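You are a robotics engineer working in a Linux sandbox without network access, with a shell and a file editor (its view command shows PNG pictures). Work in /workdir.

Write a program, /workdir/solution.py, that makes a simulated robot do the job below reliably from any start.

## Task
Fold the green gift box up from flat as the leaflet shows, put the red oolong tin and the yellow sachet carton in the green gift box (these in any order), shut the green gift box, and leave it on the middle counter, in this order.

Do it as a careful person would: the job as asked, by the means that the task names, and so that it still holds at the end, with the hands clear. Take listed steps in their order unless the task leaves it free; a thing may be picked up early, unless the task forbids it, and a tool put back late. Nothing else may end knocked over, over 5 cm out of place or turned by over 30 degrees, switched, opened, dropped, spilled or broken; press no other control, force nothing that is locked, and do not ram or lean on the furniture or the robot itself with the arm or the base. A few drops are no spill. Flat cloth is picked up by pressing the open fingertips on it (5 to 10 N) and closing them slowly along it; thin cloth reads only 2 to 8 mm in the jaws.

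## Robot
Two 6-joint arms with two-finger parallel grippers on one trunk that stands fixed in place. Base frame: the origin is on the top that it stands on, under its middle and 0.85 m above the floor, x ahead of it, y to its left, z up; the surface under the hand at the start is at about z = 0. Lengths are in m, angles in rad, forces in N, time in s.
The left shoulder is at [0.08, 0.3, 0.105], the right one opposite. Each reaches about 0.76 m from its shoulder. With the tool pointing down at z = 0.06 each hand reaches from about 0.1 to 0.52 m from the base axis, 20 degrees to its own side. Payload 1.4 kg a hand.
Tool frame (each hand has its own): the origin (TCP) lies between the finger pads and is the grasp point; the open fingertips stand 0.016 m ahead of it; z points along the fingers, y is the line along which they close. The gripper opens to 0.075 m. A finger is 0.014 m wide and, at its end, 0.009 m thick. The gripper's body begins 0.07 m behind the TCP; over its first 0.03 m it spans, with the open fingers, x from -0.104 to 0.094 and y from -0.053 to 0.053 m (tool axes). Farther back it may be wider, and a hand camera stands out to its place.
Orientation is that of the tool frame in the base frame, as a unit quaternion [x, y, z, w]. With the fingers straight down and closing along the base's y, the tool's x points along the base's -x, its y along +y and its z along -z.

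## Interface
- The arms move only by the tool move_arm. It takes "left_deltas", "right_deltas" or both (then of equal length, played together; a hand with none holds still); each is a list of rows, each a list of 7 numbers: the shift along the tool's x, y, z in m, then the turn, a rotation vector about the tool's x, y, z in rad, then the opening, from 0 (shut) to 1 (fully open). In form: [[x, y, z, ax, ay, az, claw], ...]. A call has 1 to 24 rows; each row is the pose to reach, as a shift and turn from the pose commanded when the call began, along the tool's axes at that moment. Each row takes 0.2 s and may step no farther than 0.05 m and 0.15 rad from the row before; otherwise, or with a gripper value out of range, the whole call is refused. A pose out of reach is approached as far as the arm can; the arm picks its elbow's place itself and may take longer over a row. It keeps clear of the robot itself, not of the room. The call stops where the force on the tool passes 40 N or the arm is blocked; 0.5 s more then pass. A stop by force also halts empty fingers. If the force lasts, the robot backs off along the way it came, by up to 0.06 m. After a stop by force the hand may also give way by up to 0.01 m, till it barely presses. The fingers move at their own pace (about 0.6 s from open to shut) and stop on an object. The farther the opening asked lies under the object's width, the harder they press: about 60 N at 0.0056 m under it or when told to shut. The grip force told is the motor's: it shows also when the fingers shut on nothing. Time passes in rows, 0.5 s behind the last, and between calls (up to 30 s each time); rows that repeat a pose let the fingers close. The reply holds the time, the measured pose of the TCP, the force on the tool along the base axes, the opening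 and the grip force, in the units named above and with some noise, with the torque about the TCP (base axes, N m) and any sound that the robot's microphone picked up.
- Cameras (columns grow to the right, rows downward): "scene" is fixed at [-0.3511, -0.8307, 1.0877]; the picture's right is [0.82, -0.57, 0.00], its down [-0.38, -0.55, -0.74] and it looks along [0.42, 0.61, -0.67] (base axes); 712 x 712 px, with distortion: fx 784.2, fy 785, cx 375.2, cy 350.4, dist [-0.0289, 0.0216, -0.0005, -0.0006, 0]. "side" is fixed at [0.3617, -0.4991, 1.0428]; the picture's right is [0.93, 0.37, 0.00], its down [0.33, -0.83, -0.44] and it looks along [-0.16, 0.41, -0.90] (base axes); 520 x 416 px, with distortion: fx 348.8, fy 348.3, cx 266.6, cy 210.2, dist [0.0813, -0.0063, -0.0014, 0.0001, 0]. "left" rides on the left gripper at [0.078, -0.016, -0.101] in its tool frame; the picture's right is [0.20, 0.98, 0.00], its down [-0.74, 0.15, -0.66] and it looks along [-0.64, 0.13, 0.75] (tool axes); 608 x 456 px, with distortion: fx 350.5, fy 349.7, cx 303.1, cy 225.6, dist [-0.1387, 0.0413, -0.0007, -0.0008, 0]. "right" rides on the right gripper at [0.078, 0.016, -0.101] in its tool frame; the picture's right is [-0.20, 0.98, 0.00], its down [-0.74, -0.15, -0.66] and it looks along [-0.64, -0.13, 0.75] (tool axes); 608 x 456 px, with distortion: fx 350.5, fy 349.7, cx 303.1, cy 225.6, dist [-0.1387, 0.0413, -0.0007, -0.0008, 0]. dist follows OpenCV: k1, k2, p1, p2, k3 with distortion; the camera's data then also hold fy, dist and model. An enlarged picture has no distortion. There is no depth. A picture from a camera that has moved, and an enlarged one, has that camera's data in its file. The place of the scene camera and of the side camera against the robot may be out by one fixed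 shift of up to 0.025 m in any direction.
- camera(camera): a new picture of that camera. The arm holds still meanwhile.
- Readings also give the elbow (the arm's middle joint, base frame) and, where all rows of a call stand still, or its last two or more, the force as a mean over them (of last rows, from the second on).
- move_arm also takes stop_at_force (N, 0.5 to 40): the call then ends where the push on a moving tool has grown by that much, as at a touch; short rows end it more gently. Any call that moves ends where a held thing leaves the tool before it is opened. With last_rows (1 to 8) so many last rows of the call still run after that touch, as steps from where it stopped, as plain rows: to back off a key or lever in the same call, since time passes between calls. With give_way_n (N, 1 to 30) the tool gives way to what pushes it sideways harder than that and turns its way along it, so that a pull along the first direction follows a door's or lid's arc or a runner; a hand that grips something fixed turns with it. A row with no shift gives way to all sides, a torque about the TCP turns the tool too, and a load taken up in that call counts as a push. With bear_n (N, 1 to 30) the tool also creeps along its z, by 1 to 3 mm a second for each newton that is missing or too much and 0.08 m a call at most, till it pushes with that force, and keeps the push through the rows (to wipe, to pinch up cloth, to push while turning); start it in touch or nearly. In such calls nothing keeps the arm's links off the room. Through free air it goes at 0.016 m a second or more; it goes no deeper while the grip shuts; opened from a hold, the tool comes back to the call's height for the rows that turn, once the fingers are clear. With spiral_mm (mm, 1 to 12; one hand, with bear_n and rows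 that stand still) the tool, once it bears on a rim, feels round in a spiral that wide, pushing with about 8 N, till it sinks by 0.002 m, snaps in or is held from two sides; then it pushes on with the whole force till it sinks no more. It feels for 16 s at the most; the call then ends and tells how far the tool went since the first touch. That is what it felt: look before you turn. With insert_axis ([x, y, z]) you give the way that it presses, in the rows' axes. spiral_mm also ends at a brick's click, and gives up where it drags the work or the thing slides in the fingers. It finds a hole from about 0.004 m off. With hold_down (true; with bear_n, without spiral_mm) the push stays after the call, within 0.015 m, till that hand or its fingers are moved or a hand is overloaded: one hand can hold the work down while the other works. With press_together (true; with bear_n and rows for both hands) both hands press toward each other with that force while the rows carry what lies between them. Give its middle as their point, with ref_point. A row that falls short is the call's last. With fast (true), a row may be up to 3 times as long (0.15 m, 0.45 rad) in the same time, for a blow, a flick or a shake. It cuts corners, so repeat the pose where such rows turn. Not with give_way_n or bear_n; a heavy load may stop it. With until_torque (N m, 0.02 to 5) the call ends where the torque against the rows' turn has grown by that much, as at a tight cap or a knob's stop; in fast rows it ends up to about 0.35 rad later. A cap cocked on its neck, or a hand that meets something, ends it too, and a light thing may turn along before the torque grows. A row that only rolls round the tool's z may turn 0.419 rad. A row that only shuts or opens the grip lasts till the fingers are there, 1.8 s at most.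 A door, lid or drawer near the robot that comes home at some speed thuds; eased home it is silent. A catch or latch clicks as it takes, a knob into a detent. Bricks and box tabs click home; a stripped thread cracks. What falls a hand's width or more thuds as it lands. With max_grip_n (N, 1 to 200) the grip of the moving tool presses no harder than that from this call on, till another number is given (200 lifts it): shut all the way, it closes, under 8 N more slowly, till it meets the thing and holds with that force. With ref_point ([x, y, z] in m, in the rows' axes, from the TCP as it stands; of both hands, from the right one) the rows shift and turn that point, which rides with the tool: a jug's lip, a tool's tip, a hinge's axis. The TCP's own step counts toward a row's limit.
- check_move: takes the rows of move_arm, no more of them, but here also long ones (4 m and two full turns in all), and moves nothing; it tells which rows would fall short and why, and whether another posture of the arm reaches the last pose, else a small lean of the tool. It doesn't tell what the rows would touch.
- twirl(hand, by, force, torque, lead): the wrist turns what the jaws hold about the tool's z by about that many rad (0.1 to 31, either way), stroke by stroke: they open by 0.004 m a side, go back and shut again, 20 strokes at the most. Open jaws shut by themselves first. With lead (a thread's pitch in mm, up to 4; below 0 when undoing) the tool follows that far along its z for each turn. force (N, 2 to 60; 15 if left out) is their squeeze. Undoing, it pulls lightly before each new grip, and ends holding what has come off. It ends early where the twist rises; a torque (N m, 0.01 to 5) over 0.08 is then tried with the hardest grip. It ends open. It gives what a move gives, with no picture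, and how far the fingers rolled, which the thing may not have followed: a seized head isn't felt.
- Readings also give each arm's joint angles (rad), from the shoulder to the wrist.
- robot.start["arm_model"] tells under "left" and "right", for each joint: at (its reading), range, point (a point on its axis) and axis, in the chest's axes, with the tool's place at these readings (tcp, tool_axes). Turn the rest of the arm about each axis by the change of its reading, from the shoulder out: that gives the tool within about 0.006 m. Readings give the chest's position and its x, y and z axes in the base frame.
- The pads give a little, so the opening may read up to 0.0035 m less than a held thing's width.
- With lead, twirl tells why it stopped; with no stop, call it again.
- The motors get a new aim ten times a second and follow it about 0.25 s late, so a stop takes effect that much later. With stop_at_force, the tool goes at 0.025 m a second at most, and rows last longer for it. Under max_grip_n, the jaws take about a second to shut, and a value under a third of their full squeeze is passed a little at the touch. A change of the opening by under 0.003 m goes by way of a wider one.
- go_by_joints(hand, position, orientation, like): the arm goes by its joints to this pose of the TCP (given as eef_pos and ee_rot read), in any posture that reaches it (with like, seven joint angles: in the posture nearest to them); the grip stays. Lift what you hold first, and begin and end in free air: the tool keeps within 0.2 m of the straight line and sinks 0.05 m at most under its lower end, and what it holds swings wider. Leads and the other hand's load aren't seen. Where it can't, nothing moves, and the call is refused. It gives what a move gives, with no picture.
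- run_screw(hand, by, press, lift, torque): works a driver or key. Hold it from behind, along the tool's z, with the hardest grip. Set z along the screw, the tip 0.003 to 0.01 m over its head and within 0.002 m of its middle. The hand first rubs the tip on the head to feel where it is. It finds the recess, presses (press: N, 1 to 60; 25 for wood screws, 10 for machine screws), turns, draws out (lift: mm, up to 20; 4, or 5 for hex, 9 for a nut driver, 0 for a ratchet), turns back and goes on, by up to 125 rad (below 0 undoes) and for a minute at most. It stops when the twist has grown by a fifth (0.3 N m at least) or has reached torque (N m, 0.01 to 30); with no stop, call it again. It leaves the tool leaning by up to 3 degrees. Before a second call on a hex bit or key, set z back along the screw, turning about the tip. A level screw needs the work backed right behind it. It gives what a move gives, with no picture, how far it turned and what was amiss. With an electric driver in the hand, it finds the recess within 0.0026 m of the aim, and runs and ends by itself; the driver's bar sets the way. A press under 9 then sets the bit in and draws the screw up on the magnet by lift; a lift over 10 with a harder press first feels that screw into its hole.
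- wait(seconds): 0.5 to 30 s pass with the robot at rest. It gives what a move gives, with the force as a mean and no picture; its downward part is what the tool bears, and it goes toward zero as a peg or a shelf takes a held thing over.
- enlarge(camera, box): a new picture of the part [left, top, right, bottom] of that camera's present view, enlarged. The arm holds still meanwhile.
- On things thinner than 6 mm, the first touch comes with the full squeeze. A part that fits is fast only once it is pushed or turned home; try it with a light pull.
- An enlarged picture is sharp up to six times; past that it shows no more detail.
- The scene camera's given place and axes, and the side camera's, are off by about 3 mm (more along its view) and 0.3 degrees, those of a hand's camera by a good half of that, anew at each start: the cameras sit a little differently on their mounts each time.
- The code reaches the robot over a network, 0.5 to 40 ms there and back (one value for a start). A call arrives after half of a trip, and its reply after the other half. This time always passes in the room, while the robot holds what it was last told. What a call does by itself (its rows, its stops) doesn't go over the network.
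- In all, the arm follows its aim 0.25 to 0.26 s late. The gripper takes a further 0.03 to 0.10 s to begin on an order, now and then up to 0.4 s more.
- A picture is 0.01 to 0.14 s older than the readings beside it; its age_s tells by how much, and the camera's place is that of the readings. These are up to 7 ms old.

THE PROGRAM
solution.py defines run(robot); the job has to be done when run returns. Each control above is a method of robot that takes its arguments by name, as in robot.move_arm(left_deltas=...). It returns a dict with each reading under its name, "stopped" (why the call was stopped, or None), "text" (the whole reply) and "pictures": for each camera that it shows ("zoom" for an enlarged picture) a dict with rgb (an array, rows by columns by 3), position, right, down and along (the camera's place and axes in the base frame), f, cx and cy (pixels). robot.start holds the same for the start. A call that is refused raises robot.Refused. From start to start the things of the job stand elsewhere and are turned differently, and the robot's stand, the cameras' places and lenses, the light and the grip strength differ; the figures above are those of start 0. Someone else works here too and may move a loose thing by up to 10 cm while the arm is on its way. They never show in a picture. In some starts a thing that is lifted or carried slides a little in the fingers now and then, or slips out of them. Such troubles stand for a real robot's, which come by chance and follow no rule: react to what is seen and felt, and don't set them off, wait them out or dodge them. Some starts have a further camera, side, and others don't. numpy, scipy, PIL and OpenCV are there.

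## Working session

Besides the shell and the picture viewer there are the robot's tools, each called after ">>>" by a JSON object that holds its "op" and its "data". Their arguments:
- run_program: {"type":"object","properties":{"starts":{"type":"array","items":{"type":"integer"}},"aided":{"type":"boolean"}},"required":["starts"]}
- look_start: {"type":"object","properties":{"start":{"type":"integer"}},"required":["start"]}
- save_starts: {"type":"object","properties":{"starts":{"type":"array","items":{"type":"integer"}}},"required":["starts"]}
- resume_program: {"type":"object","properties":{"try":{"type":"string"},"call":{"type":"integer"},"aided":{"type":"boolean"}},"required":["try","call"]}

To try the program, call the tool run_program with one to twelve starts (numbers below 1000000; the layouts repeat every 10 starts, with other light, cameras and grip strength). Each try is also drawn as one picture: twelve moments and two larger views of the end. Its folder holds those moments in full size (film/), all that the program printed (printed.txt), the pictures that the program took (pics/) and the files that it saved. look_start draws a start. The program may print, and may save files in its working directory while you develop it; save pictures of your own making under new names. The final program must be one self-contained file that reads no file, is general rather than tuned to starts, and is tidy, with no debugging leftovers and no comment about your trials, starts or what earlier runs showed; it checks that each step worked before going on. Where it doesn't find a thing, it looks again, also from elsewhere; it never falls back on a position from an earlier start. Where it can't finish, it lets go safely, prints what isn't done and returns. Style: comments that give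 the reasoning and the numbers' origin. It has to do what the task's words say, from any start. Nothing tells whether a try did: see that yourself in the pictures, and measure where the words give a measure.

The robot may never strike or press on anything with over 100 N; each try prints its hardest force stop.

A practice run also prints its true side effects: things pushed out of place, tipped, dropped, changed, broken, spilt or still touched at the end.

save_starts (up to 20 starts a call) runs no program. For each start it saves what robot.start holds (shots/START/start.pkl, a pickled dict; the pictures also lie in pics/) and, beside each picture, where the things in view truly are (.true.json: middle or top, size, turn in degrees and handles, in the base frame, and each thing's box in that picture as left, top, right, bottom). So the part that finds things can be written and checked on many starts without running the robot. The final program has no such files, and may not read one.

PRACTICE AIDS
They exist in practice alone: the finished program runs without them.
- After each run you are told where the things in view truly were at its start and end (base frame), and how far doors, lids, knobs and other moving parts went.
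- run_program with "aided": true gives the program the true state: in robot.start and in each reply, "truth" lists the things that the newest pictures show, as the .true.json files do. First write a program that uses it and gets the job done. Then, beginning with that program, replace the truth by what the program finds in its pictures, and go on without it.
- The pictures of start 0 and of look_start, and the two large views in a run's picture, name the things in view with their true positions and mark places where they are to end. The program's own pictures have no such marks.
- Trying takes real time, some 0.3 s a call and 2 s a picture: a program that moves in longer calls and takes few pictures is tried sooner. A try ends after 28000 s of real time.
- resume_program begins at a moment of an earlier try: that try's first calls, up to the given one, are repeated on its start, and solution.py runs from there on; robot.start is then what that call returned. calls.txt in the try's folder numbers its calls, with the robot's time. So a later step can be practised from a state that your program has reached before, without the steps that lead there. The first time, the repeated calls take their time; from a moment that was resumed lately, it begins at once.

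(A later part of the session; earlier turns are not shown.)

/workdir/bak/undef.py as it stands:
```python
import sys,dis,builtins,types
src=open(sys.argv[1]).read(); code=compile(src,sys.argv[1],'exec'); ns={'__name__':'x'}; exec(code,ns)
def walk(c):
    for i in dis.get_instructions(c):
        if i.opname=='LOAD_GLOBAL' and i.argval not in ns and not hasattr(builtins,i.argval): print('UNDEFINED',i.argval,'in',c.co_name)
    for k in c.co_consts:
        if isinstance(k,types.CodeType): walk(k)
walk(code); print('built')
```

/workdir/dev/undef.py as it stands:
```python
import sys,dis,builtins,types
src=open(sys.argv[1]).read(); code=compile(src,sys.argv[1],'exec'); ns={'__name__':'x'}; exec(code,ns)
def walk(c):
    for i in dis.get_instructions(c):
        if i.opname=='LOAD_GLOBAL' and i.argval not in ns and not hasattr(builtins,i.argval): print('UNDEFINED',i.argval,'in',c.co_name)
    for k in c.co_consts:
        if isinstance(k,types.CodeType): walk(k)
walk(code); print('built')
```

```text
truly, parts that move: green gift box left lid wing turns from 90 (shut) to 0 (open) degrees: 0 at the start, 0 to 172 on the way, 100.8 at the end; green gift box tuck flap turns from 90 (shut) to 0 (open) degrees: -0 at the start, -0 to 115.5 on the way, 88.1 at the end; green gift box left back ear turns from 90 (shut) to 0 (open) degrees: 0 at the start, -30.2 to 143.7 on the way, 89.5 at the end; green gift box lid turns from 90 (shut) to 0 (open) degrees: -0 at the start, -2.1 to 91.4 on the way, 91.4 at the end; green gift box back wall turns from 90 (shut) to 0 (open) degrees: -0 at the start, -0.1 to 149 on the way, 91.3 at the end; green gift box left inner wall turns from 90 (shut) to 0 (open) degrees: -0 at the start, -8.4 to 111.1 on the way, 94.1 at the end;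 green gift box left wall top turns from 90 (shut) to 0 (open) degrees: -0 at the start, -0 to 98.3 on the way, 85.2 at the end; green gift box left outer wall turns from 90 (shut) to 0 (open) degrees: -0 at the start, -0.1 to 90 on the way, 89.6 at the end
The box is folded, packed and shut.

start 143: the program ran to its end; ended at 987 s after 623 calls; force stops 0; side effects: none; picture: runs/092_start143/film.png
truly, at the start (base frame, m): green gift box middle [0.133, 0.041, 0.002], turned -84.0 degrees; red oolong tin middle [0.328, 0.323, 0.009], turned -174.0 degrees; green gift box inside top [0.137, 0.041, 0.003], turned -84.0 degrees; yellow sachet carton middle [0.315, -0.208, 0.009], turned -25.0 degrees; middle counter top [0.23, 0.02, 0.0], turned -90.0 degrees; gift box leaflet middle [0.498, 0.119, 0.133], turned -90.0 degrees; green gift box left lid wing middle [0.284, 0.152, 0.002], turned to 0.0 degrees (shut 90.0, open 0.0); green gift box tuck flap middle [0.371, 0.067, 0.002], turned to -0.0 degrees (shut 90.0, open 0.0); green gift box left back ear middle [0.202, 0.152, 0.002], turned to 0.0 degrees (shut 90.0, open 0.0); green gift box lid middle [0.294, 0.059, 0.002], turned to -0.0 degrees (shut 90.0, open 0.0); green gift box right lid wing middle [0.305, -0.035, 0.002], turned to 0.0 degrees (shut 90.0, open 0.0); green gift box right inner wall middle [0.153, -0.139, 0.002], turned to -0.0 degrees (shut 90.0, open 0.0); green gift box left inner wall middle [0.113, 0.221, 0.002], turned to -0.0 degrees (shut 90.0, open 0.0); green gift box right back ear middle [0.224, -0.052, 0.002], turned to 0.0 degrees (shut 90.0, open 0.0); green gift box left wall top middle [0.117, 0.188, 0.002], turned to -0.0 degrees (shut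 90.0, open 0.0); green gift box back wall middle [0.215, 0.05, 0.002], turned to -0.0 degrees (shut 90.0, open 0.0)
truly, at the end (base frame, m): green gift box middle [0.249, -0.021, 0.002], turned -109.0 degrees; red oolong tin middle [0.253, -0.024, 0.029], turned 71.0 degrees; green gift box inside top [0.253, -0.022, 0.003], turned -109.0 degrees; yellow sachet carton middle [0.257, -0.021, 0.012], turned 71.0 degrees; middle counter top [0.23, 0.02, 0.0], turned -90.0 degrees; green gift box right back ear middle [0.249, -0.106, 0.03], turned to 89.5 degrees (shut 90.0, open 0.0); green gift box right wall top middle [0.223, -0.097, 0.063], turned to 88.2 degrees (shut 90.0, open 0.0); green gift box right outer wall middle [0.222, -0.1, 0.032], turned to 89.5 degrees (shut 90.0, open 0.0); green gift box left wall top middle [0.275, 0.055, 0.063], turned to 86.0 degrees (shut 90.0, open 0.0); green gift box left front ear middle [0.247, 0.064, 0.031], turned to 89.4 degrees (shut 90.0, open 0.0); green gift box right inner wall middle [0.224, -0.093, 0.033], turned to 91.1 degrees (shut 90.0, open 0.0); green gift box left outer wall middle [0.276, 0.058, 0.032], turned to 89.6 degrees (shut 90.0, open 0.0); green gift box right lid wing middle [0.228, -0.086, 0.038], turned to 101.1 degrees (shut 90.0, open 0.0); gift box leaflet middle [0.498, 0.119, 0.133], turned -90.0 degrees; green gift box left inner wall middle [0.274, 0.051, 0.033], turned to 93.3 degrees (shut 90.0, open 0.0); green gift box left back ear middle [0.302, 0.045, 0.03], turned to 89.5 degrees (shut 90.0, open 0.0)
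truly, parts that move: green gift box left lid wing turns from 90 (shut) to 0 (open) degrees: 0 at the start, -0.7 to 171.9 on the way, 100.8 at the end; green gift box tuck flap turns from 90 (shut) to 0 (open) degrees: -0 at the start, -0 to 115.5 on the way, 88.2 at the end; green gift box left back ear turns from 90 (shut) to 0 (open) degrees: 0 at the start, -31.4 to 142.4 on the way, 89.5 at the end; green gift box lid turns from 90 (shut) to 0 (open) degrees: -0 at the start, -2.2 to 91.4 on the way, 91.4 at the end; green gift box right lid wing turns from 90 (shut) to 0 (open) degrees: 0 at the start, -1.4 to 172 on the way, 101.1 at the end; green gift box right inner wall turns from 90 (shut) to 0 (open) degrees: -0 at the start, -7 to 108.6 on the way, 91.1 at the end; green gift box left inner wall turns from 90 (shut) to 0 (open) degrees: -0 at the start, -7.2 to 110.8 on the way, 93.3 at the end; green gift box right back ear turns from 90 (shut) to 0 (open) degrees: 0 at the start, -31.4 to 142.9 on the way, 89.5 at the end
The box is folded, packed and shut.

start 144: the program ran to its end; ended at 1022 s after 632 calls; force stops 0; side effects: none; picture: runs/092_start144/film.png
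truly, at the start (base frame, m): green gift box middle [0.108, 0.108, 0.002], turned -92.0 degrees; red oolong tin middle [0.233, 0.341, 0.009], turned 123.0 degrees; green gift box inside top [0.112, 0.108, 0.003], turned -92.0 degrees; yellow sachet carton middle [0.248, -0.098, 0.009], turned -125.0 degrees; middle counter top [0.23, 0.02, 0.0], turned -90.0 degrees; gift box leaflet middle [0.502, 0.128, 0.133], turned -90.0 degrees; green gift box left lid wing middle [0.273, 0.197, 0.002], turned to 0.0 degrees (shut 90.0, open 0.0); green gift box tuck flap middle [0.347, 0.101, 0.002], turned to -0.0 degrees (shut 90.0, open 0.0); green gift box left back ear middle [0.191, 0.208, 0.002], turned to 0.0 degrees (shut 90.0, open 0.0); green gift box lid middle [0.27, 0.103, 0.002], turned to -0.0 degrees (shut 90.0, open 0.0); green gift box back wall middle [0.19, 0.105, 0.002], turned to -0.0 degrees (shut 90.0, open 0.0); green gift box left inner wall middle [0.113, 0.289, 0.002], turned to -0.0 degrees (shut 90.0, open 0.0); green gift box left wall top middle [0.112, 0.256, 0.002], turned to -0.0 degrees (shut 90.0, open 0.0); green gift box left outer wall middle [0.111, 0.222, 0.002], turned to -0.0 degrees (shut 90.0, open 0.0); green gift box right lid wing middle [0.267, 0.009, 0.002], turned to 0.0 degrees (shut 90.0, open 0.0); green gift box right back ear middle [0.185, 0.003, 0.002], turned to 0.0 degrees (shut 90.0, open 0.0)
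truly, at the end (base frame, m): green gift box middle [0.259, -0.015, 0.002], turned -108.0 degrees; red oolong tin middle [0.267, -0.019, 0.029], turned 71.0 degrees; yellow sachet carton middle [0.27, -0.016, 0.012], turned -107.0 degrees; green gift box right back ear middle [0.261, -0.1, 0.03], turned to 89.5 degrees (shut 90.0, open 0.0); gift box leaflet middle [0.502, 0.128, 0.133], turned -90.0 degrees; green gift box left wall top middle [0.284, 0.061, 0.063], turned to 82.8 degrees (shut 90.0, open 0.0); green gift box left front ear middle [0.256, 0.07, 0.031], turned to 89.4 degrees (shut 90.0, open 0.0); green gift box left outer wall middle [0.285, 0.064, 0.032], turned to 89.6 degrees (shut 90.0, open 0.0); green gift box right wall top middle [0.234, -0.091, 0.063], turned to 86.5 degrees (shut 90.0, open 0.0); green gift box left inner wall middle [0.283, 0.058, 0.034], turned to 96.5 degrees (shut 90.0, open 0.0); green gift box right outer wall middle [0.233, -0.095, 0.032], turned to 89.6 degrees (shut 90.0, open 0.0); green gift box right inner wall middle [0.235, -0.088, 0.033], turned to 92.8 degrees (shut 90.0, open 0.0); green gift box left back ear middle [0.311, 0.052, 0.03], turned to 89.5 degrees (shut 90.0, open 0.0); green gift box left lid wing middle [0.281, 0.049, 0.038], turned to 101.3 degrees (shut 90.0, open 0.0); green gift box right lid wing middle [0.239, -0.08, 0.038], turned to 101.7 degrees (shut 90.0, open 0.0); green gift box back wall middle [0.307, -0.031, 0.032], turned to 91.3 degrees (shut 90.0, open 0.0)
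truly, parts that move: green gift box left lid wing turns from 90 (shut) to 0 (open) degrees: 0 at the start, -0.9 to 172 on the way, 101.3 at the end; green gift box tuck flap turns from 90 (shut) to 0 (open) degrees: -0 at the start, -0 to 112.7 on the way, 88.2 at the end; green gift box left back ear turns from 90 (shut) to 0 (open) degrees: 0 at the start, -27.8 to 143.7 on the way, 89.5 at the end; green gift box lid turns from 90 (shut) to 0 (open) degrees: -0 at the start, -2 to 91.4 on the way, 91.4 at the end; green gift box back wall turns from 90 (shut) to 0 (open) degrees: -0 at the start, -0.1 to 148.2 on the way, 91.3 at the end; green gift box left inner wall turns from 90 (shut) to 0 (open) degrees: -0 at the start, -8.7 to 113.6 on the way, 96.5 at the end; green gift box left wall top turns from 90 (shut) to 0 (open) degrees: -0 at the start, -0 to 99.4 on the way, 82.8 at the end; green gift box left outer wall turns from 90 (shut) to 0 (open) degrees: -0 at the start, -0.4 to 90.4 on the way, 89.6 at the end
The box is folded, packed and shut.

start 145: the program ran to its end; ended at 1042 s after 667 calls; force stops 0; side effects: none; picture: runs/092_start145/film.png
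truly, at the start (base frame, m): green gift box middle [0.139, 0.029, 0.002], turned -93.0 degrees; red oolong tin middle [0.27, 0.369, 0.009], turned 16.0 degrees; green gift box inside top [0.143, 0.029, 0.003], turned -93.0 degrees; yellow sachet carton middle [0.25, -0.222, 0.009], turned -67.0 degrees; middle counter top [0.23, 0.02, 0.0], turned -90.0 degrees; gift box leaflet middle [0.502, 0.092, 0.133], turned -90.0 degrees; green gift box left lid wing middle [0.307, 0.114, 0.002], turned to 0.0 degrees (shut 90.0, open 0.0); green gift box left back ear middle [0.225, 0.127, 0.002], turned to 0.0 degrees (shut 90.0, open 0.0); green gift box right lid wing middle [0.296, -0.074, 0.002], turned to 0.0 degrees (shut 90.0, open 0.0); green gift box left inner wall middle [0.149, 0.21, 0.002], turned to -0.0 degrees (shut 90.0, open 0.0); green gift box left wall top middle [0.147, 0.177, 0.002], turned to -0.0 degrees (shut 90.0, open 0.0); green gift box tuck flap middle [0.377, 0.016, 0.002], turned to -0.0 degrees (shut 90.0, open 0.0); green gift box right back ear middle [0.213, -0.078, 0.002], turned to 0.0 degrees (shut 90.0, open 0.0); green gift box lid middle [0.301, 0.02, 0.002], turned to -0.0 degrees (shut 90.0, open 0.0); green gift box left outer wall middle [0.145, 0.143, 0.002], turned to -0.0 degrees (shut 90.0, open 0.0); green gift box right inner wall middle [0.128, -0.151, 0.002], turned to -0.0 degrees (shut 90.0, open 0.0)
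truly, at the end (base frame, m): green gift box middle [0.237, -0.022, 0.002], turned -109.0 degrees; red oolong tin middle [0.247, -0.029, 0.029], turned -108.0 degrees; green gift box inside top [0.241, -0.023, 0.003], turned -109.0 degrees; yellow sachet carton middle [0.25, -0.018, 0.012], turned 71.0 degrees; middle counter top [0.23, 0.02, 0.0], turned -90.0 degrees; green gift box right back ear middle [0.238, -0.107, 0.03], turned to 89.5 degrees (shut 90.0, open 0.0); green gift box right wall top middle [0.211, -0.098, 0.063], turned to 84.1 degrees (shut 90.0, open 0.0); green gift box left wall top middle [0.263, 0.054, 0.063], turned to 89.3 degrees (shut 90.0, open 0.0); green gift box left front ear middle [0.235, 0.064, 0.031], turned to 89.4 degrees (shut 90.0, open 0.0); green gift box right outer wall middle [0.21, -0.101, 0.032], turned to 89.6 degrees (shut 90.0, open 0.0); green gift box left outer wall middle [0.264, 0.057, 0.032], turned to 89.5 degrees (shut 90.0, open 0.0); green gift box right inner wall middle [0.213, -0.094, 0.034], turned to 95.1 degrees (shut 90.0, open 0.0); green gift box right lid wing middle [0.217, -0.086, 0.038], turned to 101.3 degrees (shut 90.0, open 0.0); green gift box left inner wall middle [0.262, 0.051, 0.033], turned to 90.1 degrees (shut 90.0, open 0.0); green gift box left back ear middle [0.29, 0.045, 0.03], turned to 89.5 degrees (shut 90.0, open 0.0); green gift box left lid wing middle [0.26, 0.042, 0.038], turned to 99.5 degrees (shut 90.0, open 0.0)
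truly, parts that move: green gift box left lid wing turns from 90 (shut) to 0 (open) degrees: 0 at the start, -0.8 to 172 on the way, 99.5 at the end; green gift box left back ear turns from 90 (shut) to 0 (open) degrees: 0 at the start, -27.8 to 145 on the way, 89.5 at the end; green gift box right lid wing turns from 90 (shut) to 0 (open) degrees: 0 at the start, -1.5 to 172 on the way, 101.3 at the end; green gift box left inner wall turns from 90 (shut) to 0 (open) degrees: -0 at the start, -7.4 to 111.2 on the way, 90.1 at the end; green gift box left wall top turns from 90 (shut) to 0 (open) degrees: -0 at the start, -0 to 98.9 on the way, 89.3 at the end; green gift box tuck flap turns from 90 (shut) to 0 (open) degrees: -0 at the start, -0 to 115.5 on the way, 88.2 at the end; green gift box right back ear turns from 90 (shut) to 0 (open) degrees: 0 at the start, -27.8 to 145.2 on the way, 89.5 at the end; green gift box lid turns from 90 (shut) to 0 (open) degrees: -0 at the start, -1.5 to 91.4 on the way, 91.4 at the end
The box is folded, packed and shut.

start 146: the program ran to its end; ended at 1000 s after 622 calls; force stops 0; side effects: none; picture: runs/092_start146/film.png
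truly, at the start (base frame, m): green gift box middle [0.122, 0.132, 0.002], turned -77.0 degrees; red oolong tin middle [0.328, 0.458, 0.009], turned 105.0 degrees; green gift box inside top [0.126, 0.133, 0.003], turned -77.0 degrees; yellow sachet carton middle [0.387, -0.088, 0.009], turned 106.0 degrees; middle counter top [0.23, 0.12, 0.0], turned -90.0 degrees; green gift box left inner wall middle [0.082, 0.309, 0.002], turned to -0.0 degrees (shut 90.0, open 0.0); green gift box left lid wing middle [0.259, 0.26, 0.002], turned to 0.0 degrees (shut 90.0, open 0.0); green gift box left wall top middle [0.089, 0.277, 0.002], turned to -0.0 degrees (shut 90.0, open 0.0); green gift box left back ear middle [0.178, 0.25, 0.002], turned to 0.0 degrees (shut 90.0, open 0.0); green gift box left outer wall middle [0.097, 0.244, 0.002], turned to -0.0 degrees (shut 90.0, open 0.0); white cutlery holder middle [0.444, -0.588, 0.317], turned -88.0 degrees; green gift box right inner wall middle [0.162, -0.044, 0.002], turned to -0.0 degrees (shut 90.0, open 0.0); green gift box left front ear middle [0.021, 0.215, 0.002], turned to -0.0 degrees (shut 90.0, open 0.0); folded tissue middle [0.117, -0.522, 0.001]; green gift box lid middle [0.28, 0.168, 0.002], turned to -0.0 degrees (shut 90.0, open 0.0); green gift box tuck flap middle [0.355, 0.185, 0.002], turned to -0.0 degrees (shut 90.0, open 0.0)
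truly, at the end (base frame, m): green gift box middle [0.24, -0.016, 0.002], turned -108.0 degrees; red oolong tin middle [0.244, -0.022, 0.029], turned 72.0 degrees; green gift box inside top [0.244, -0.017, 0.003], turned -108.0 degrees; yellow sachet carton middle [0.253, -0.015, 0.012], turned -108.0 degrees; middle counter top [0.23, 0.12, 0.0], turned -90.0 degrees; gift box leaflet middle [0.497, 0.217, 0.133], turned -92.0 degrees; green gift box right back ear middle [0.243, -0.101, 0.03], turned to 89.5 degrees (shut 90.0, open 0.0); green gift box right wall top middle [0.216, -0.092, 0.063], turned to 82.7 degrees (shut 90.0, open 0.0); green gift box right outer wall middle [0.215, -0.095, 0.032], turned to 89.6 degrees (shut 90.0, open 0.0); green gift box left wall top middle [0.265, 0.061, 0.063], turned to 82.3 degrees (shut 90.0, open 0.0); green gift box left front ear middle [0.237, 0.07, 0.031], turned to 89.4 degrees (shut 90.0, open 0.0); green gift box right inner wall middle [0.217, -0.088, 0.034], turned to 96.6 degrees (shut 90.0, open 0.0); green gift box left outer wall middle [0.266, 0.064, 0.032], turned to 89.6 degrees (shut 90.0, open 0.0); green gift box right lid wing middle [0.221, -0.08, 0.038], turned to 101.7 degrees (shut 90.0, open 0.0); green gift box left inner wall middle [0.263, 0.057, 0.034], turned to 97.0 degrees (shut 90.0, open 0.0); green gift box left back ear middle [0.291, 0.052, 0.03], turned to 89.5 degrees (shut 90.0, open 0.0)
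truly, parts that move: green gift box left inner wall turns from 90 (shut) to 0 (open) degrees: -0 at the start, -8.6 to 113.7 on the way, 97 at the end; green gift box left lid wing turns from 90 (shut) to 0 (open) degrees: 0 at the start, -0.7 to 172 on the way, 101.1 at the end; green gift box left wall top turns from 90 (shut) to 0 (open) degrees: -0 at the start, -0 to 98.7 on the way, 82.3 at the end; green gift box left back ear turns from 90 (shut) to 0 (open) degrees: 0 at the start, -36.6 to 142.6 on the way, 89.5 at the end; green gift box left outer wall turns from 90 (shut) to 0 (open) degrees: -0 at the start, -0.2 to 90.1 on the way, 89.6 at the end; green gift box right inner wall turns from 90 (shut) to 0 (open) degrees: -0 at the start, -7 to 109.3 on the way, 96.6 at the end; green gift box left front ear turns from 90 (shut) to 0 (open) degrees: -0 at the start, -11.4 to 138.1 on the way, 89.4 at the end; green gift box lid turns from 90 (shut) to 0 (open) degrees: -0 at the start, -2.7 to 91.4 on the way, 91.4 at the end
The box is folded, packed and shut.

start 147: the program ran to its end; ended at 986 s after 626 calls; force stops 0; side effects: none; picture: runs/092_start147/film.png
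truly, at the start (base frame, m): green gift box middle [0.096, 0.127, 0.002], turned -88.0 degrees; red oolong tin middle [0.297, 0.433, 0.009], turned -178.0 degrees; green gift box inside top [0.1, 0.127, 0.003], turned -88.0 degrees; yellow sachet carton middle [0.194, -0.14, 0.009], turned -164.0 degrees; middle counter top [0.23, 0.12, 0.0], turned -90.0 degrees; green gift box left inner wall middle [0.089, 0.308, 0.002], turned to -0.0 degrees (shut 90.0, open 0.0); green gift box left wall top middle [0.09, 0.275, 0.002], turned to -0.0 degrees (shut 90.0, open 0.0); green gift box left back ear middle [0.172, 0.233, 0.002], turned to 0.0 degrees (shut 90.0, open 0.0); green gift box left lid wing middle [0.255, 0.228, 0.002], turned to 0.0 degrees (shut 90.0, open 0.0); green gift box left outer wall middle [0.091, 0.241, 0.002], turned to -0.0 degrees (shut 90.0, open 0.0); white cutlery holder middle [0.444, -0.588, 0.317], turned -88.0 degrees; green gift box left front ear middle [0.011, 0.226, 0.002], turned to -0.0 degrees (shut 90.0, open 0.0); folded tissue middle [0.117, -0.522, 0.001]; green gift box right lid wing middle [0.263, 0.04, 0.002], turned to 0.0 degrees (shut 90.0, open 0.0); green gift box right inner wall middle [0.104, -0.054, 0.002], turned to -0.0 degrees (shut 90.0, open 0.0); green gift box right back ear middle [0.181, 0.028, 0.002], turned to 0.0 degrees (shut 90.0, open 0.0)
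truly, at the end (base frame, m): green gift box middle [0.251, -0.024, 0.002], turned -108.0 degrees; red oolong tin middle [0.264, -0.028, 0.029], turned 72.0 degrees; green gift box inside top [0.255, -0.026, 0.003], turned -108.0 degrees; yellow sachet carton middle [0.263, -0.019, 0.012], turned -109.0 degrees; middle counter top [0.23, 0.12, 0.0], turned -90.0 degrees; gift box leaflet middle [0.496, 0.193, 0.133], turned -89.0 degrees; green gift box right back ear middle [0.253, -0.109, 0.03], turned to 89.5 degrees (shut 90.0, open 0.0); green gift box right wall top middle [0.227, -0.101, 0.063], turned to 85.2 degrees (shut 90.0, open 0.0); green gift box left wall top middle [0.276, 0.052, 0.063], turned to 83.5 degrees (shut 90.0, open 0.0); green gift box left front ear middle [0.248, 0.061, 0.031], turned to 89.4 degrees (shut 90.0, open 0.0); green gift box left outer wall middle [0.277, 0.055, 0.032], turned to 89.6 degrees (shut 90.0, open 0.0); green gift box right outer wall middle [0.225, -0.104, 0.032], turned to 89.6 degrees (shut 90.0, open 0.0); green gift box right inner wall middle [0.228, -0.097, 0.033], turned to 94.1 degrees (shut 90.0, open 0.0); green gift box left inner wall middle [0.275, 0.048, 0.034], turned to 95.8 degrees (shut 90.0, open 0.0); green gift box right lid wing middle [0.232, -0.089, 0.038], turned to 101.8 degrees (shut 90.0, open 0.0); green gift box left back ear middle [0.303, 0.043, 0.03], turned to 89.5 degrees (shut 90.0, open 0.0)
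truly, parts that move: green gift box left inner wall turns from 90 (shut) to 0 (open) degrees: -0 at the start, -7.7 to 111.4 on the way, 95.8 at the end; green gift box left wall top turns from 90 (shut) to 0 (open) degrees: -0 at the start, -0 to 99 on the way, 83.5 at the end; green gift box left back ear turns from 90 (shut) to 0 (open) degrees: 0 at the start, -32.8 to 147 on the way, 89.5 at the end; green gift box left lid wing turns from 90 (shut) to 0 (open) degrees: 0 at the start, -0.7 to 172 on the way, 101.4 at the end; green gift box left outer wall turns from 90 (shut) to 0 (open) degrees: -0 at the start, -0.2 to 89.9 on the way, 89.6 at the end; green gift box left front ear turns from 90 (shut) to 0 (open) degrees: -0 at the start, -15.9 to 134.5 on the way, 89.4 at the end; green gift box right lid wing turns from 90 (shut) to 0 (open) degrees: 0 at the start, 0 to 172 on the way, 101.8 at the end; green gift box right inner wall turns from 90 (shut) to 0 (open) degrees: -0 at the start, -7.1 to 108.7 on the way, 94.1 at the end
The box is folded, packed and shut.

start 148: the program ran to its end; ended at 1005 s after 623 calls; force stops 0; side effects: none; picture: runs/092_start148/film.png
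truly, at the start (base frame, m): green gift box middle [0.064, 0.15, 0.002], turned -80.0 degrees; red oolong tin middle [0.26, 0.398, 0.009], turned 19.0 degrees; green gift box inside top [0.068, 0.15, 0.003], turned -80.0 degrees; yellow sachet carton middle [0.242, -0.176, 0.009], turned 88.0 degrees; middle counter top [0.18, 0.07, 0.0], turned -90.0 degrees; green gift box left lid wing middle [0.208, 0.27, 0.002], turned to 0.0 degrees (shut 90.0, open 0.0); green gift box tuck flap middle [0.3, 0.19, 0.002], turned to -0.0 degrees (shut 90.0, open 0.0); green gift box lid middle [0.224, 0.177, 0.002], turned to -0.0 degrees (shut 90.0, open 0.0); green gift box left back ear middle [0.126, 0.264, 0.002], turned to 0.0 degrees (shut 90.0, open 0.0); gift box leaflet middle [0.451, 0.119, 0.133], turned -91.0 degrees; green gift box back wall middle [0.145, 0.163, 0.002], turned to -0.0 degrees (shut 90.0, open 0.0); green gift box right lid wing middle [0.24, 0.084, 0.002], turned to 0.0 degrees (shut 90.0, open 0.0); green gift box left outer wall middle [0.045, 0.262, 0.002], turned to -0.0 degrees (shut 90.0, open 0.0); green gift box left inner wall middle [0.034, 0.328, 0.002], turned to -0.0 degrees (shut 90.0, open 0.0); green gift box right back ear middle [0.161, 0.062, 0.002], turned to 0.0 degrees (shut 90.0, open 0.0); green gift box right outer wall middle [0.083, 0.037, 0.002], turned to -0.0 degrees (shut 90.0, open 0.0)
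truly, at the end (base frame, m): green gift box middle [0.239, -0.021, 0.002], turned -106.0 degrees; red oolong tin middle [0.245, -0.024, 0.029], turned -108.0 degrees; yellow sachet carton middle [0.247, -0.021, 0.012], turned 73.0 degrees; middle counter top [0.18, 0.07, 0.0], turned -90.0 degrees; gift box leaflet middle [0.451, 0.119, 0.133], turned -91.0 degrees; green gift box right back ear middle [0.244, -0.106, 0.03], turned to 89.5 degrees (shut 90.0, open 0.0); green gift box left wall top middle [0.262, 0.056, 0.063], turned to 83.6 degrees (shut 90.0, open 0.0); green gift box right wall top middle [0.217, -0.098, 0.063], turned to 83.3 degrees (shut 90.0, open 0.0); green gift box left outer wall middle [0.263, 0.059, 0.032], turned to 89.6 degrees (shut 90.0, open 0.0); green gift box left front ear middle [0.234, 0.064, 0.031], turned to 89.4 degrees (shut 90.0, open 0.0); green gift box right outer wall middle [0.216, -0.101, 0.032], turned to 89.6 degrees (shut 90.0, open 0.0); green gift box left inner wall middle [0.261, 0.052, 0.034], turned to 95.7 degrees (shut 90.0, open 0.0); green gift box right inner wall middle [0.218, -0.095, 0.034], turned to 96.0 degrees (shut 90.0, open 0.0); green gift box left back ear middle [0.289, 0.048, 0.03], turned to 89.5 degrees (shut 90.0, open 0.0); green gift box right lid wing middle [0.221, -0.086, 0.038], turned to 101.7 degrees (shut 90.0, open 0.0); green gift box left lid wing middle [0.26, 0.044, 0.038], turned to 100.1 degrees (shut 90.0, open 0.0)
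truly, parts that move: green gift box left lid wing turns from 90 (shut) to 0 (open) degrees: 0 at the start, -0.8 to 172 on the way, 100.1 at the end; green gift box tuck flap turns from 90 (shut) to 0 (open) degrees: -0 at the start, -0 to 106.4 on the way, 88.2 at the end; green gift box lid turns from 90 (shut) to 0 (open) degrees: -0 at the start, -1.6 to 91.4 on the way, 91.4 at the end; green gift box left back ear turns from 90 (shut) to 0 (open) degrees: 0 at the start, -25.7 to 142.3 on the way, 89.5 at the end; green gift box back wall turns from 90 (shut) to 0 (open) degrees: -0 at the start, -0.1 to 147.3 on the way, 91.3 at the end; green gift box right lid wing turns from 90 (shut) to 0 (open) degrees: 0 at the start, -1 to 172 on the way, 101.7 at the end; green gift box left outer wall turns from 90 (shut) to 0 (open) degrees: -0 at the start, -0.9 to 90.3 on the way, 89.6 at the end; green gift box left inner wall turns from 90 (shut) to 0 (open) degrees: -0 at the start, -7.4 to 111.9 on the way, 95.7 at the end
The box is folded, packed and shut.

start 149: the program ran to its end; ended at 994 s after 632 calls; force stops 0; side effects: none; picture: runs/092_start149/film.png
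truly, at the start (base frame, m): green gift box middle [0.133, 0.069, 0.002], turned -102.0 degrees; red oolong tin middle [0.289, 0.321, 0.009], turned 114.0 degrees; green gift box inside top [0.137, 0.068, 0.003], turned -102.0 degrees; yellow sachet carton middle [0.372, -0.156, 0.009], turned 23.0 degrees; middle counter top [0.23, 0.02, 0.0], turned -90.0 degrees; gift box leaflet middle [0.504, 0.117, 0.133], turned -90.0 degrees; green gift box left lid wing middle [0.311, 0.128, 0.002], turned to 0.0 degrees (shut 90.0, open 0.0); green gift box left back ear middle [0.233, 0.153, 0.002], turned to 0.0 degrees (shut 90.0, open 0.0); green gift box left inner wall middle [0.17, 0.246, 0.002], turned to -0.0 degrees (shut 90.0, open 0.0); green gift box left wall top middle [0.163, 0.213, 0.002], turned to -0.0 degrees (shut 90.0, open 0.0); green gift box left outer wall middle [0.156, 0.18, 0.002], turned to -0.0 degrees (shut 90.0, open 0.0); green gift box right lid wing middle [0.273, -0.057, 0.002], turned to 0.0 degrees (shut 90.0, open 0.0); green gift box tuck flap middle [0.367, 0.02, 0.002], turned to -0.0 degrees (shut 90.0, open 0.0); green gift box lid middle [0.292, 0.035, 0.002], turned to -0.0 degrees (shut 90.0, open 0.0); green gift box back wall middle [0.213, 0.052, 0.002], turned to -0.0 degrees (shut 90.0, open 0.0); green gift box right back ear middle [0.191, -0.048, 0.002], turned to 0.0 degrees (shut 90.0, open 0.0)
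truly, at the end (base frame, m): green gift box middle [0.263, -0.022, 0.002], turned -108.0 degrees; red oolong tin middle [0.27, -0.023, 0.029], turned 71.0 degrees; yellow sachet carton middle [0.273, -0.02, 0.012], turned 71.0 degrees; middle counter top [0.23, 0.02, 0.0], turned -90.0 degrees; green gift box right back ear middle [0.265, -0.107, 0.03], turned to 89.5 degrees (shut 90.0, open 0.0); green gift box right wall top middle [0.238, -0.098, 0.063], turned to 88.0 degrees (shut 90.0, open 0.0); green gift box right outer wall middle [0.237, -0.101, 0.032], turned to 89.5 degrees (shut 90.0, open 0.0); green gift box right inner wall middle [0.239, -0.094, 0.033], turned to 91.3 degrees (shut 90.0, open 0.0); green gift box left wall top middle [0.288, 0.054, 0.063], turned to 86.6 degrees (shut 90.0, open 0.0); green gift box right lid wing middle [0.243, -0.086, 0.038], turned to 102.1 degrees (shut 90.0, open 0.0); green gift box left front ear middle [0.26, 0.063, 0.031], turned to 89.4 degrees (shut 90.0, open 0.0); gift box leaflet middle [0.504, 0.117, 0.133], turned -90.0 degrees; green gift box left outer wall middle [0.289, 0.057, 0.032], turned to 89.5 degrees (shut 90.0, open 0.0); green gift box left inner wall middle [0.287, 0.051, 0.033], turned to 92.7 degrees (shut 90.0, open 0.0); green gift box left back ear middle [0.315, 0.045, 0.03], turned to 89.5 degrees (shut 90.0, open 0.0); green gift box right front ear middle [0.21, -0.089, 0.031], turned to 89.4 degrees (shut 90.0, open 0.0)
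truly, parts that move: green gift box left lid wing turns from 90 (shut) to 0 (open) degrees: 0 at the start, -0.6 to 172 on the way, 100.9 at the end; green gift box left back ear turns from 90 (shut) to 0 (open) degrees: 0 at the start, -29 to 141.5 on the way, 89.5 at the end; green gift box left inner wall turns from 90 (shut) to 0 (open) degrees: -0 at the start, -7.2 to 111.8 on the way, 92.7 at the end; green gift box left wall top turns from 90 (shut) to 0 (open) degrees: -0 at the start, -0 to 98.7 on the way, 86.6 at the end; green gift box left outer wall turns from 90 (shut) to 0 (open) degrees: -0 at the start, -0 to 90 on the way, 89.5 at the end; green gift box right lid wing turns from 90 (shut) to 0 (open) degrees: 0 at the start, 0 to 172 on the way, 102.1 at the end; green gift box tuck flap turns from 90 (shut) to 0 (open) degrees: -0 at the start, -0 to 113.6 on the way, 88.2 at the end; green gift box lid turns from 90 (shut) to 0 (open) degrees: -0 at the start, -2 to 91.4 on the way, 91.4 at the end
The box is folded, packed and shut.
```

```bash
cd /workdir; ls; ls bak | tail; cmp solution.py bak/final_092.py && echo same; wc solution.py; ls runs | tail -15
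```

```text
__pycache__
bak
dev
pics
runs
shots
solution.py
src
start0
src
src_085
src_086
src_087
src_088
src_092
t.py
t2.py
undef.py
viz.py
same
  2304  15558 122924 solution.py
089_start137
089_start138
089_start139
090_start135
091_start138
092_start140
092_start141
092_start142
092_start143
092_start144
092_start145
092_start146
092_start147
092_start148
092_start149
```

View /workdir/runs/092_start143/film.png

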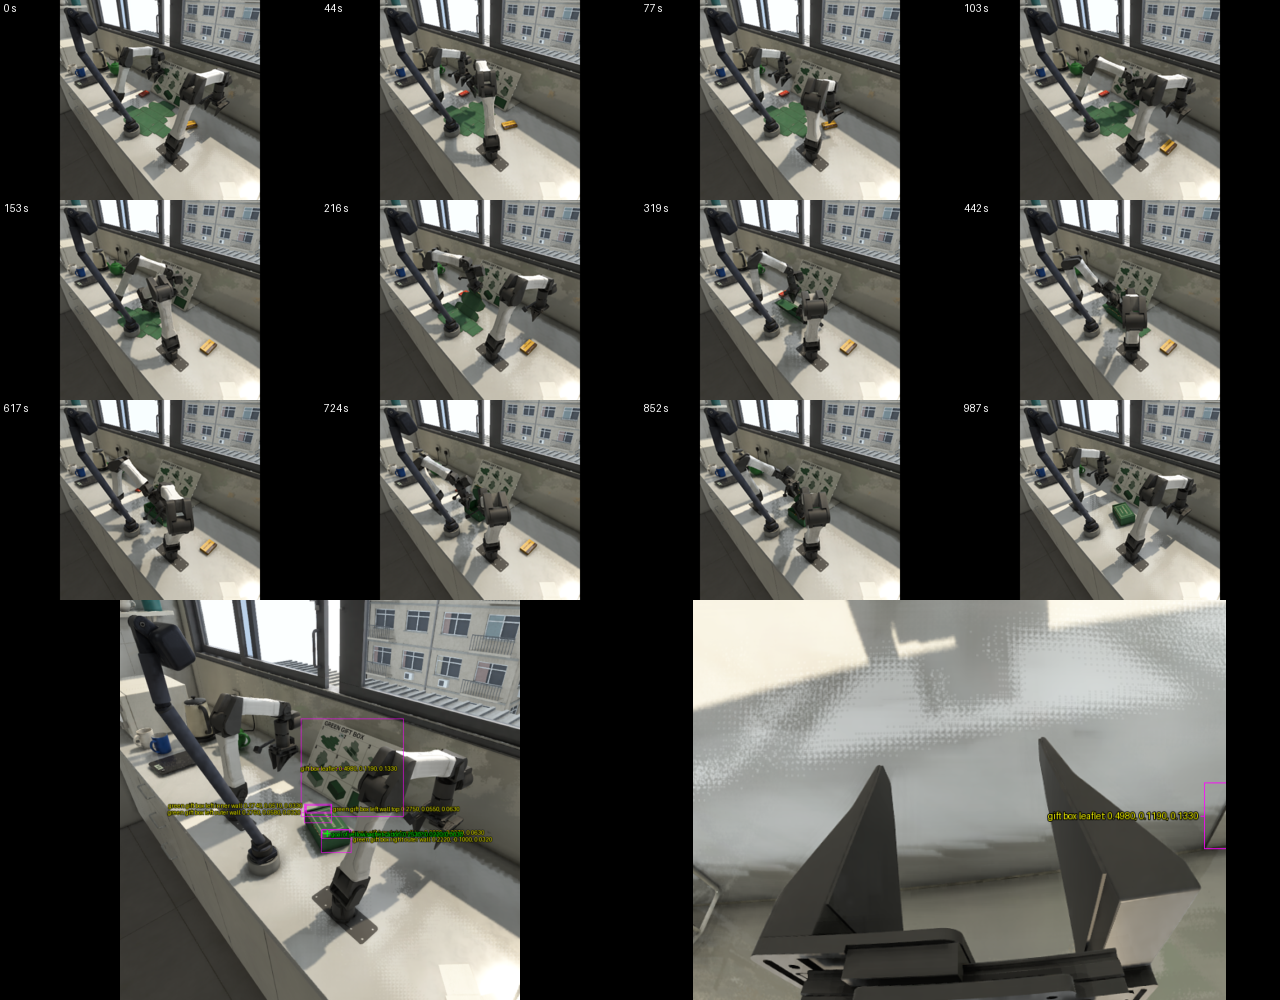

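```bash
cd /workdir; cat dev/mk.sh; diff -r src bak/src_092 && echo src same; dev/mk.sh dev "MAX_TROUBLES=6; MAX_TIME=1700; NOSIDE=True"; tail -70 solution.py
```

```text
#!/bin/bash
# mk.sh [dev|final]  -> solution.py
cd /workdir; mkdir -p bak/src; cp src/*.py bak/src/
python3 - "$@" <<'P'
import glob,sys
s='\n\n'.join(open(f).read().rstrip()+'\n' for f in sorted(glob.glob('src/*.py')))
if sys.argv[1:2]!=['final']:
    s+='\n\n'+open('dev/wrap.py').read()+'\n'+'\n'.join(sys.argv[2:])+'\n'
open('solution.py','w').write(s)
P
python3 dev/undef.py solution.py
src same
built
            if tb is not None: txt += ' err %s' % (self.state[[0, 1, 5]] - tb[:3]) + (' TILT%d' % tb[3] if tb[3] else '')
            txt += ' ' + ' '.join('%s %.0f%s' % (short(n), e[n], '' if abs(e[n] - ta.get(n, e[n])) < 3 else '(%.0f%s)' % (ta[n], '!' * int(abs(e[n] - ta[n]) > 8))) for n in CREASES if abs(e[n]) > 3 or abs(ta.get(n, 0)) > 3)
            SPY.log(txt, 'cpu%.1f' % cpu)
            if CHEAT and name == 'update' and tb is not None:
                self.expect(flat(*tb[:3]), ta); self.covariance[:22], self.covariance[:, :22] = 0, 0; self.covariance[:22, :22] = np.eye(22); self.agreement = 1
        elif name == 'find_item':
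            t = SPY.truth.get({'tin': 'red oolong tin', 'carton': 'yellow sachet carton'}[a[0]])
            SPY.log('ITEM', a[0], ''.join(v.source[:2] for v in vs), None if out is None else (out[:3, 3], round(bearing(out[:3, 0]) % 180)), t and ('true', np.array(t['centre']) * 1e3, t['yaw'] % 180, t['tilt']))
        else: SPY.log('LEAFLET', self.leaflet, [(t['centre'][0] * 1e3 - 96.5, t['centre'][1] * 1e3) for n, t in SPY.truth.items() if 'leaflet' in n])
        return out
    setattr(World, name, wrapped)
for _n in ('update', 'find_blank', 'calibrate', 'find_item', 'find_leaflet'): _record(_n)
_gb = World.green_beyond
def _gb2(self, views, angles):
    out = _gb(self, views, angles); SPY.log('BEYOND', [_gb(self, [v], angles).round() for v in views]); return out
World.green_beyond = _gb2
class DevJob(Job):
    troubles = 0; hist = ()
    def checkpoint(s):
        s.wait(.5); r = s.reply
        d = {k: v for k, v in s.__dict__.items() if k not in ('robot', 'reply', 'wide', 'world', 'arms')}
        _pickle.dump(dict(job=d, world=s.world.__dict__, arms={h: a.__dict__ for h, a in s.arms.items()}, wide={k: v.raw for k, v in s.wide.items()}, n=SPY.n, truth=SPY.truth), open('ck_%d.pkl' % SPY.n, 'wb'))
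        with open('ck.txt', 'a') as f: print(SPY.n, r['time_s'], *r['left_eef_pos'], *r['right_eef_pos'], file=f)
    def next_step(s):
        step = Job.next_step(s)
        label = step and ' '.join([step[0].__name__, *map(str, step[1:])])
        s.checkpoint()
        SPY.log('======', label, 'cpu %.0f' % _time.process_time()); s.hist += ('%s@%d' % (label and short(label).replace(' ', ''), SPY.n),)
        if SPY.t > MAX_TIME or STOP_AT and label and re.match(STOP_AT, label): raise Halt(label)
        return step
    def recover(s):
        SPY.log('TROUBLE', _sys.exc_info()[1], '>'.join('%s:%d' % (x.name, x.lineno) for x in _tb.extract_tb(_sys.exc_info()[2])[1:]))
        s.troubles += 1; s.hist += ('!',)
        if s.troubles > MAX_TROUBLES: raise Halt('too many troubles')
        Job.recover(s)
def unraw(raw):
    return View({**raw['picture'], 'rgb': np.ascontiguousarray(cv2.imdecode(raw['jpg'], 1)[..., ::-1])}, raw['source'], raw['tint'], raw['robot_balls'], raw['mount'])
def restore(spy):
    r = spy.start; key = np.r_[r['time_s'] / 300, r['left_eef_pos'], r['right_eef_pos']]; best = []
    for f in _glob.glob('/workdir/runs/*/ck.txt'):
        for row in np.loadtxt(f, ndmin=2): best.append((round(norm(np.r_[row[1] / 300, row[2:]] - key), 4), f, int(row[0])))
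    miss, f, n = min(best); print('resumed', f[14:-7], n, 'miss', miss)
    c = _pickle.load(open(f[:-4] + '_%d.pkl' % n, 'rb')); j = DevJob.__new__(DevJob); j.__dict__.update(c['job']); j.robot, j.reply = spy, r
    j.world = World(); j.world.__dict__.update(c['world']); j.arms = {h: Arm(None, None) for h in HANDS}
    for h in HANDS: j.arms[h].__dict__.update(c['arms'][h])
    j.wide = {k: unraw(v) for k, v in c['wide'].items()}; spy.n = c['n']; spy.truth = {**c['truth'], **spy.truth}; j.troubles = 0; j.hist = ()
    for k, v in Bench_defaults().items(): j.__dict__.setdefault(k, v)
    return j
def Bench_defaults(): return {'clicked': True, 'wary': 0, 'unheard': set(), 'tries': collections.Counter()}
def first(job): pass
def run(robot):
    global SPY
    SPY = Spy(robot); job = None
    try:
        if robot.start['time_s'] > 0: job = restore(SPY); first(job)
        else: job = DevJob(SPY); job.get_bearings()
        job.work()
    except Trouble as e:
        print('Giving up:', e); SPY.log('GIVEUP', e, '>'.join('%s:%d' % (x.name, x.lineno) for x in _tb.extract_tb(e.__traceback__))); job.let_go()
    except Halt as e: print('halt', e)
    except Exception as e: print('CRASH', repr(e), [(f.name, f.lineno) for f in _tb.extract_tb(e.__traceback__)][-5:]); SPY.log(_tb.format_exc())
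    SPY.log('END', job and job.missing()); print(len(job.hist), 'steps; last', *job.hist[-3:], 'missing', len(job.missing()), 'cpu %.0f' % _time.process_time(), 'MB', __import__('resource').getrusage(0).ru_maxrss // 1024)
NOSIDE = False
_spy_init = Spy.__init__
def _spy_init2(s, robot):
    _spy_init(s, robot)
    if NOSIDE: s.start = {**s.start, 'pictures': {k: v for k, v in s.start['pictures'].items() if k != 'side'}}
Spy.__init__ = _spy_init2

MAX_TROUBLES=6; MAX_TIME=1700; NOSIDE=True
```

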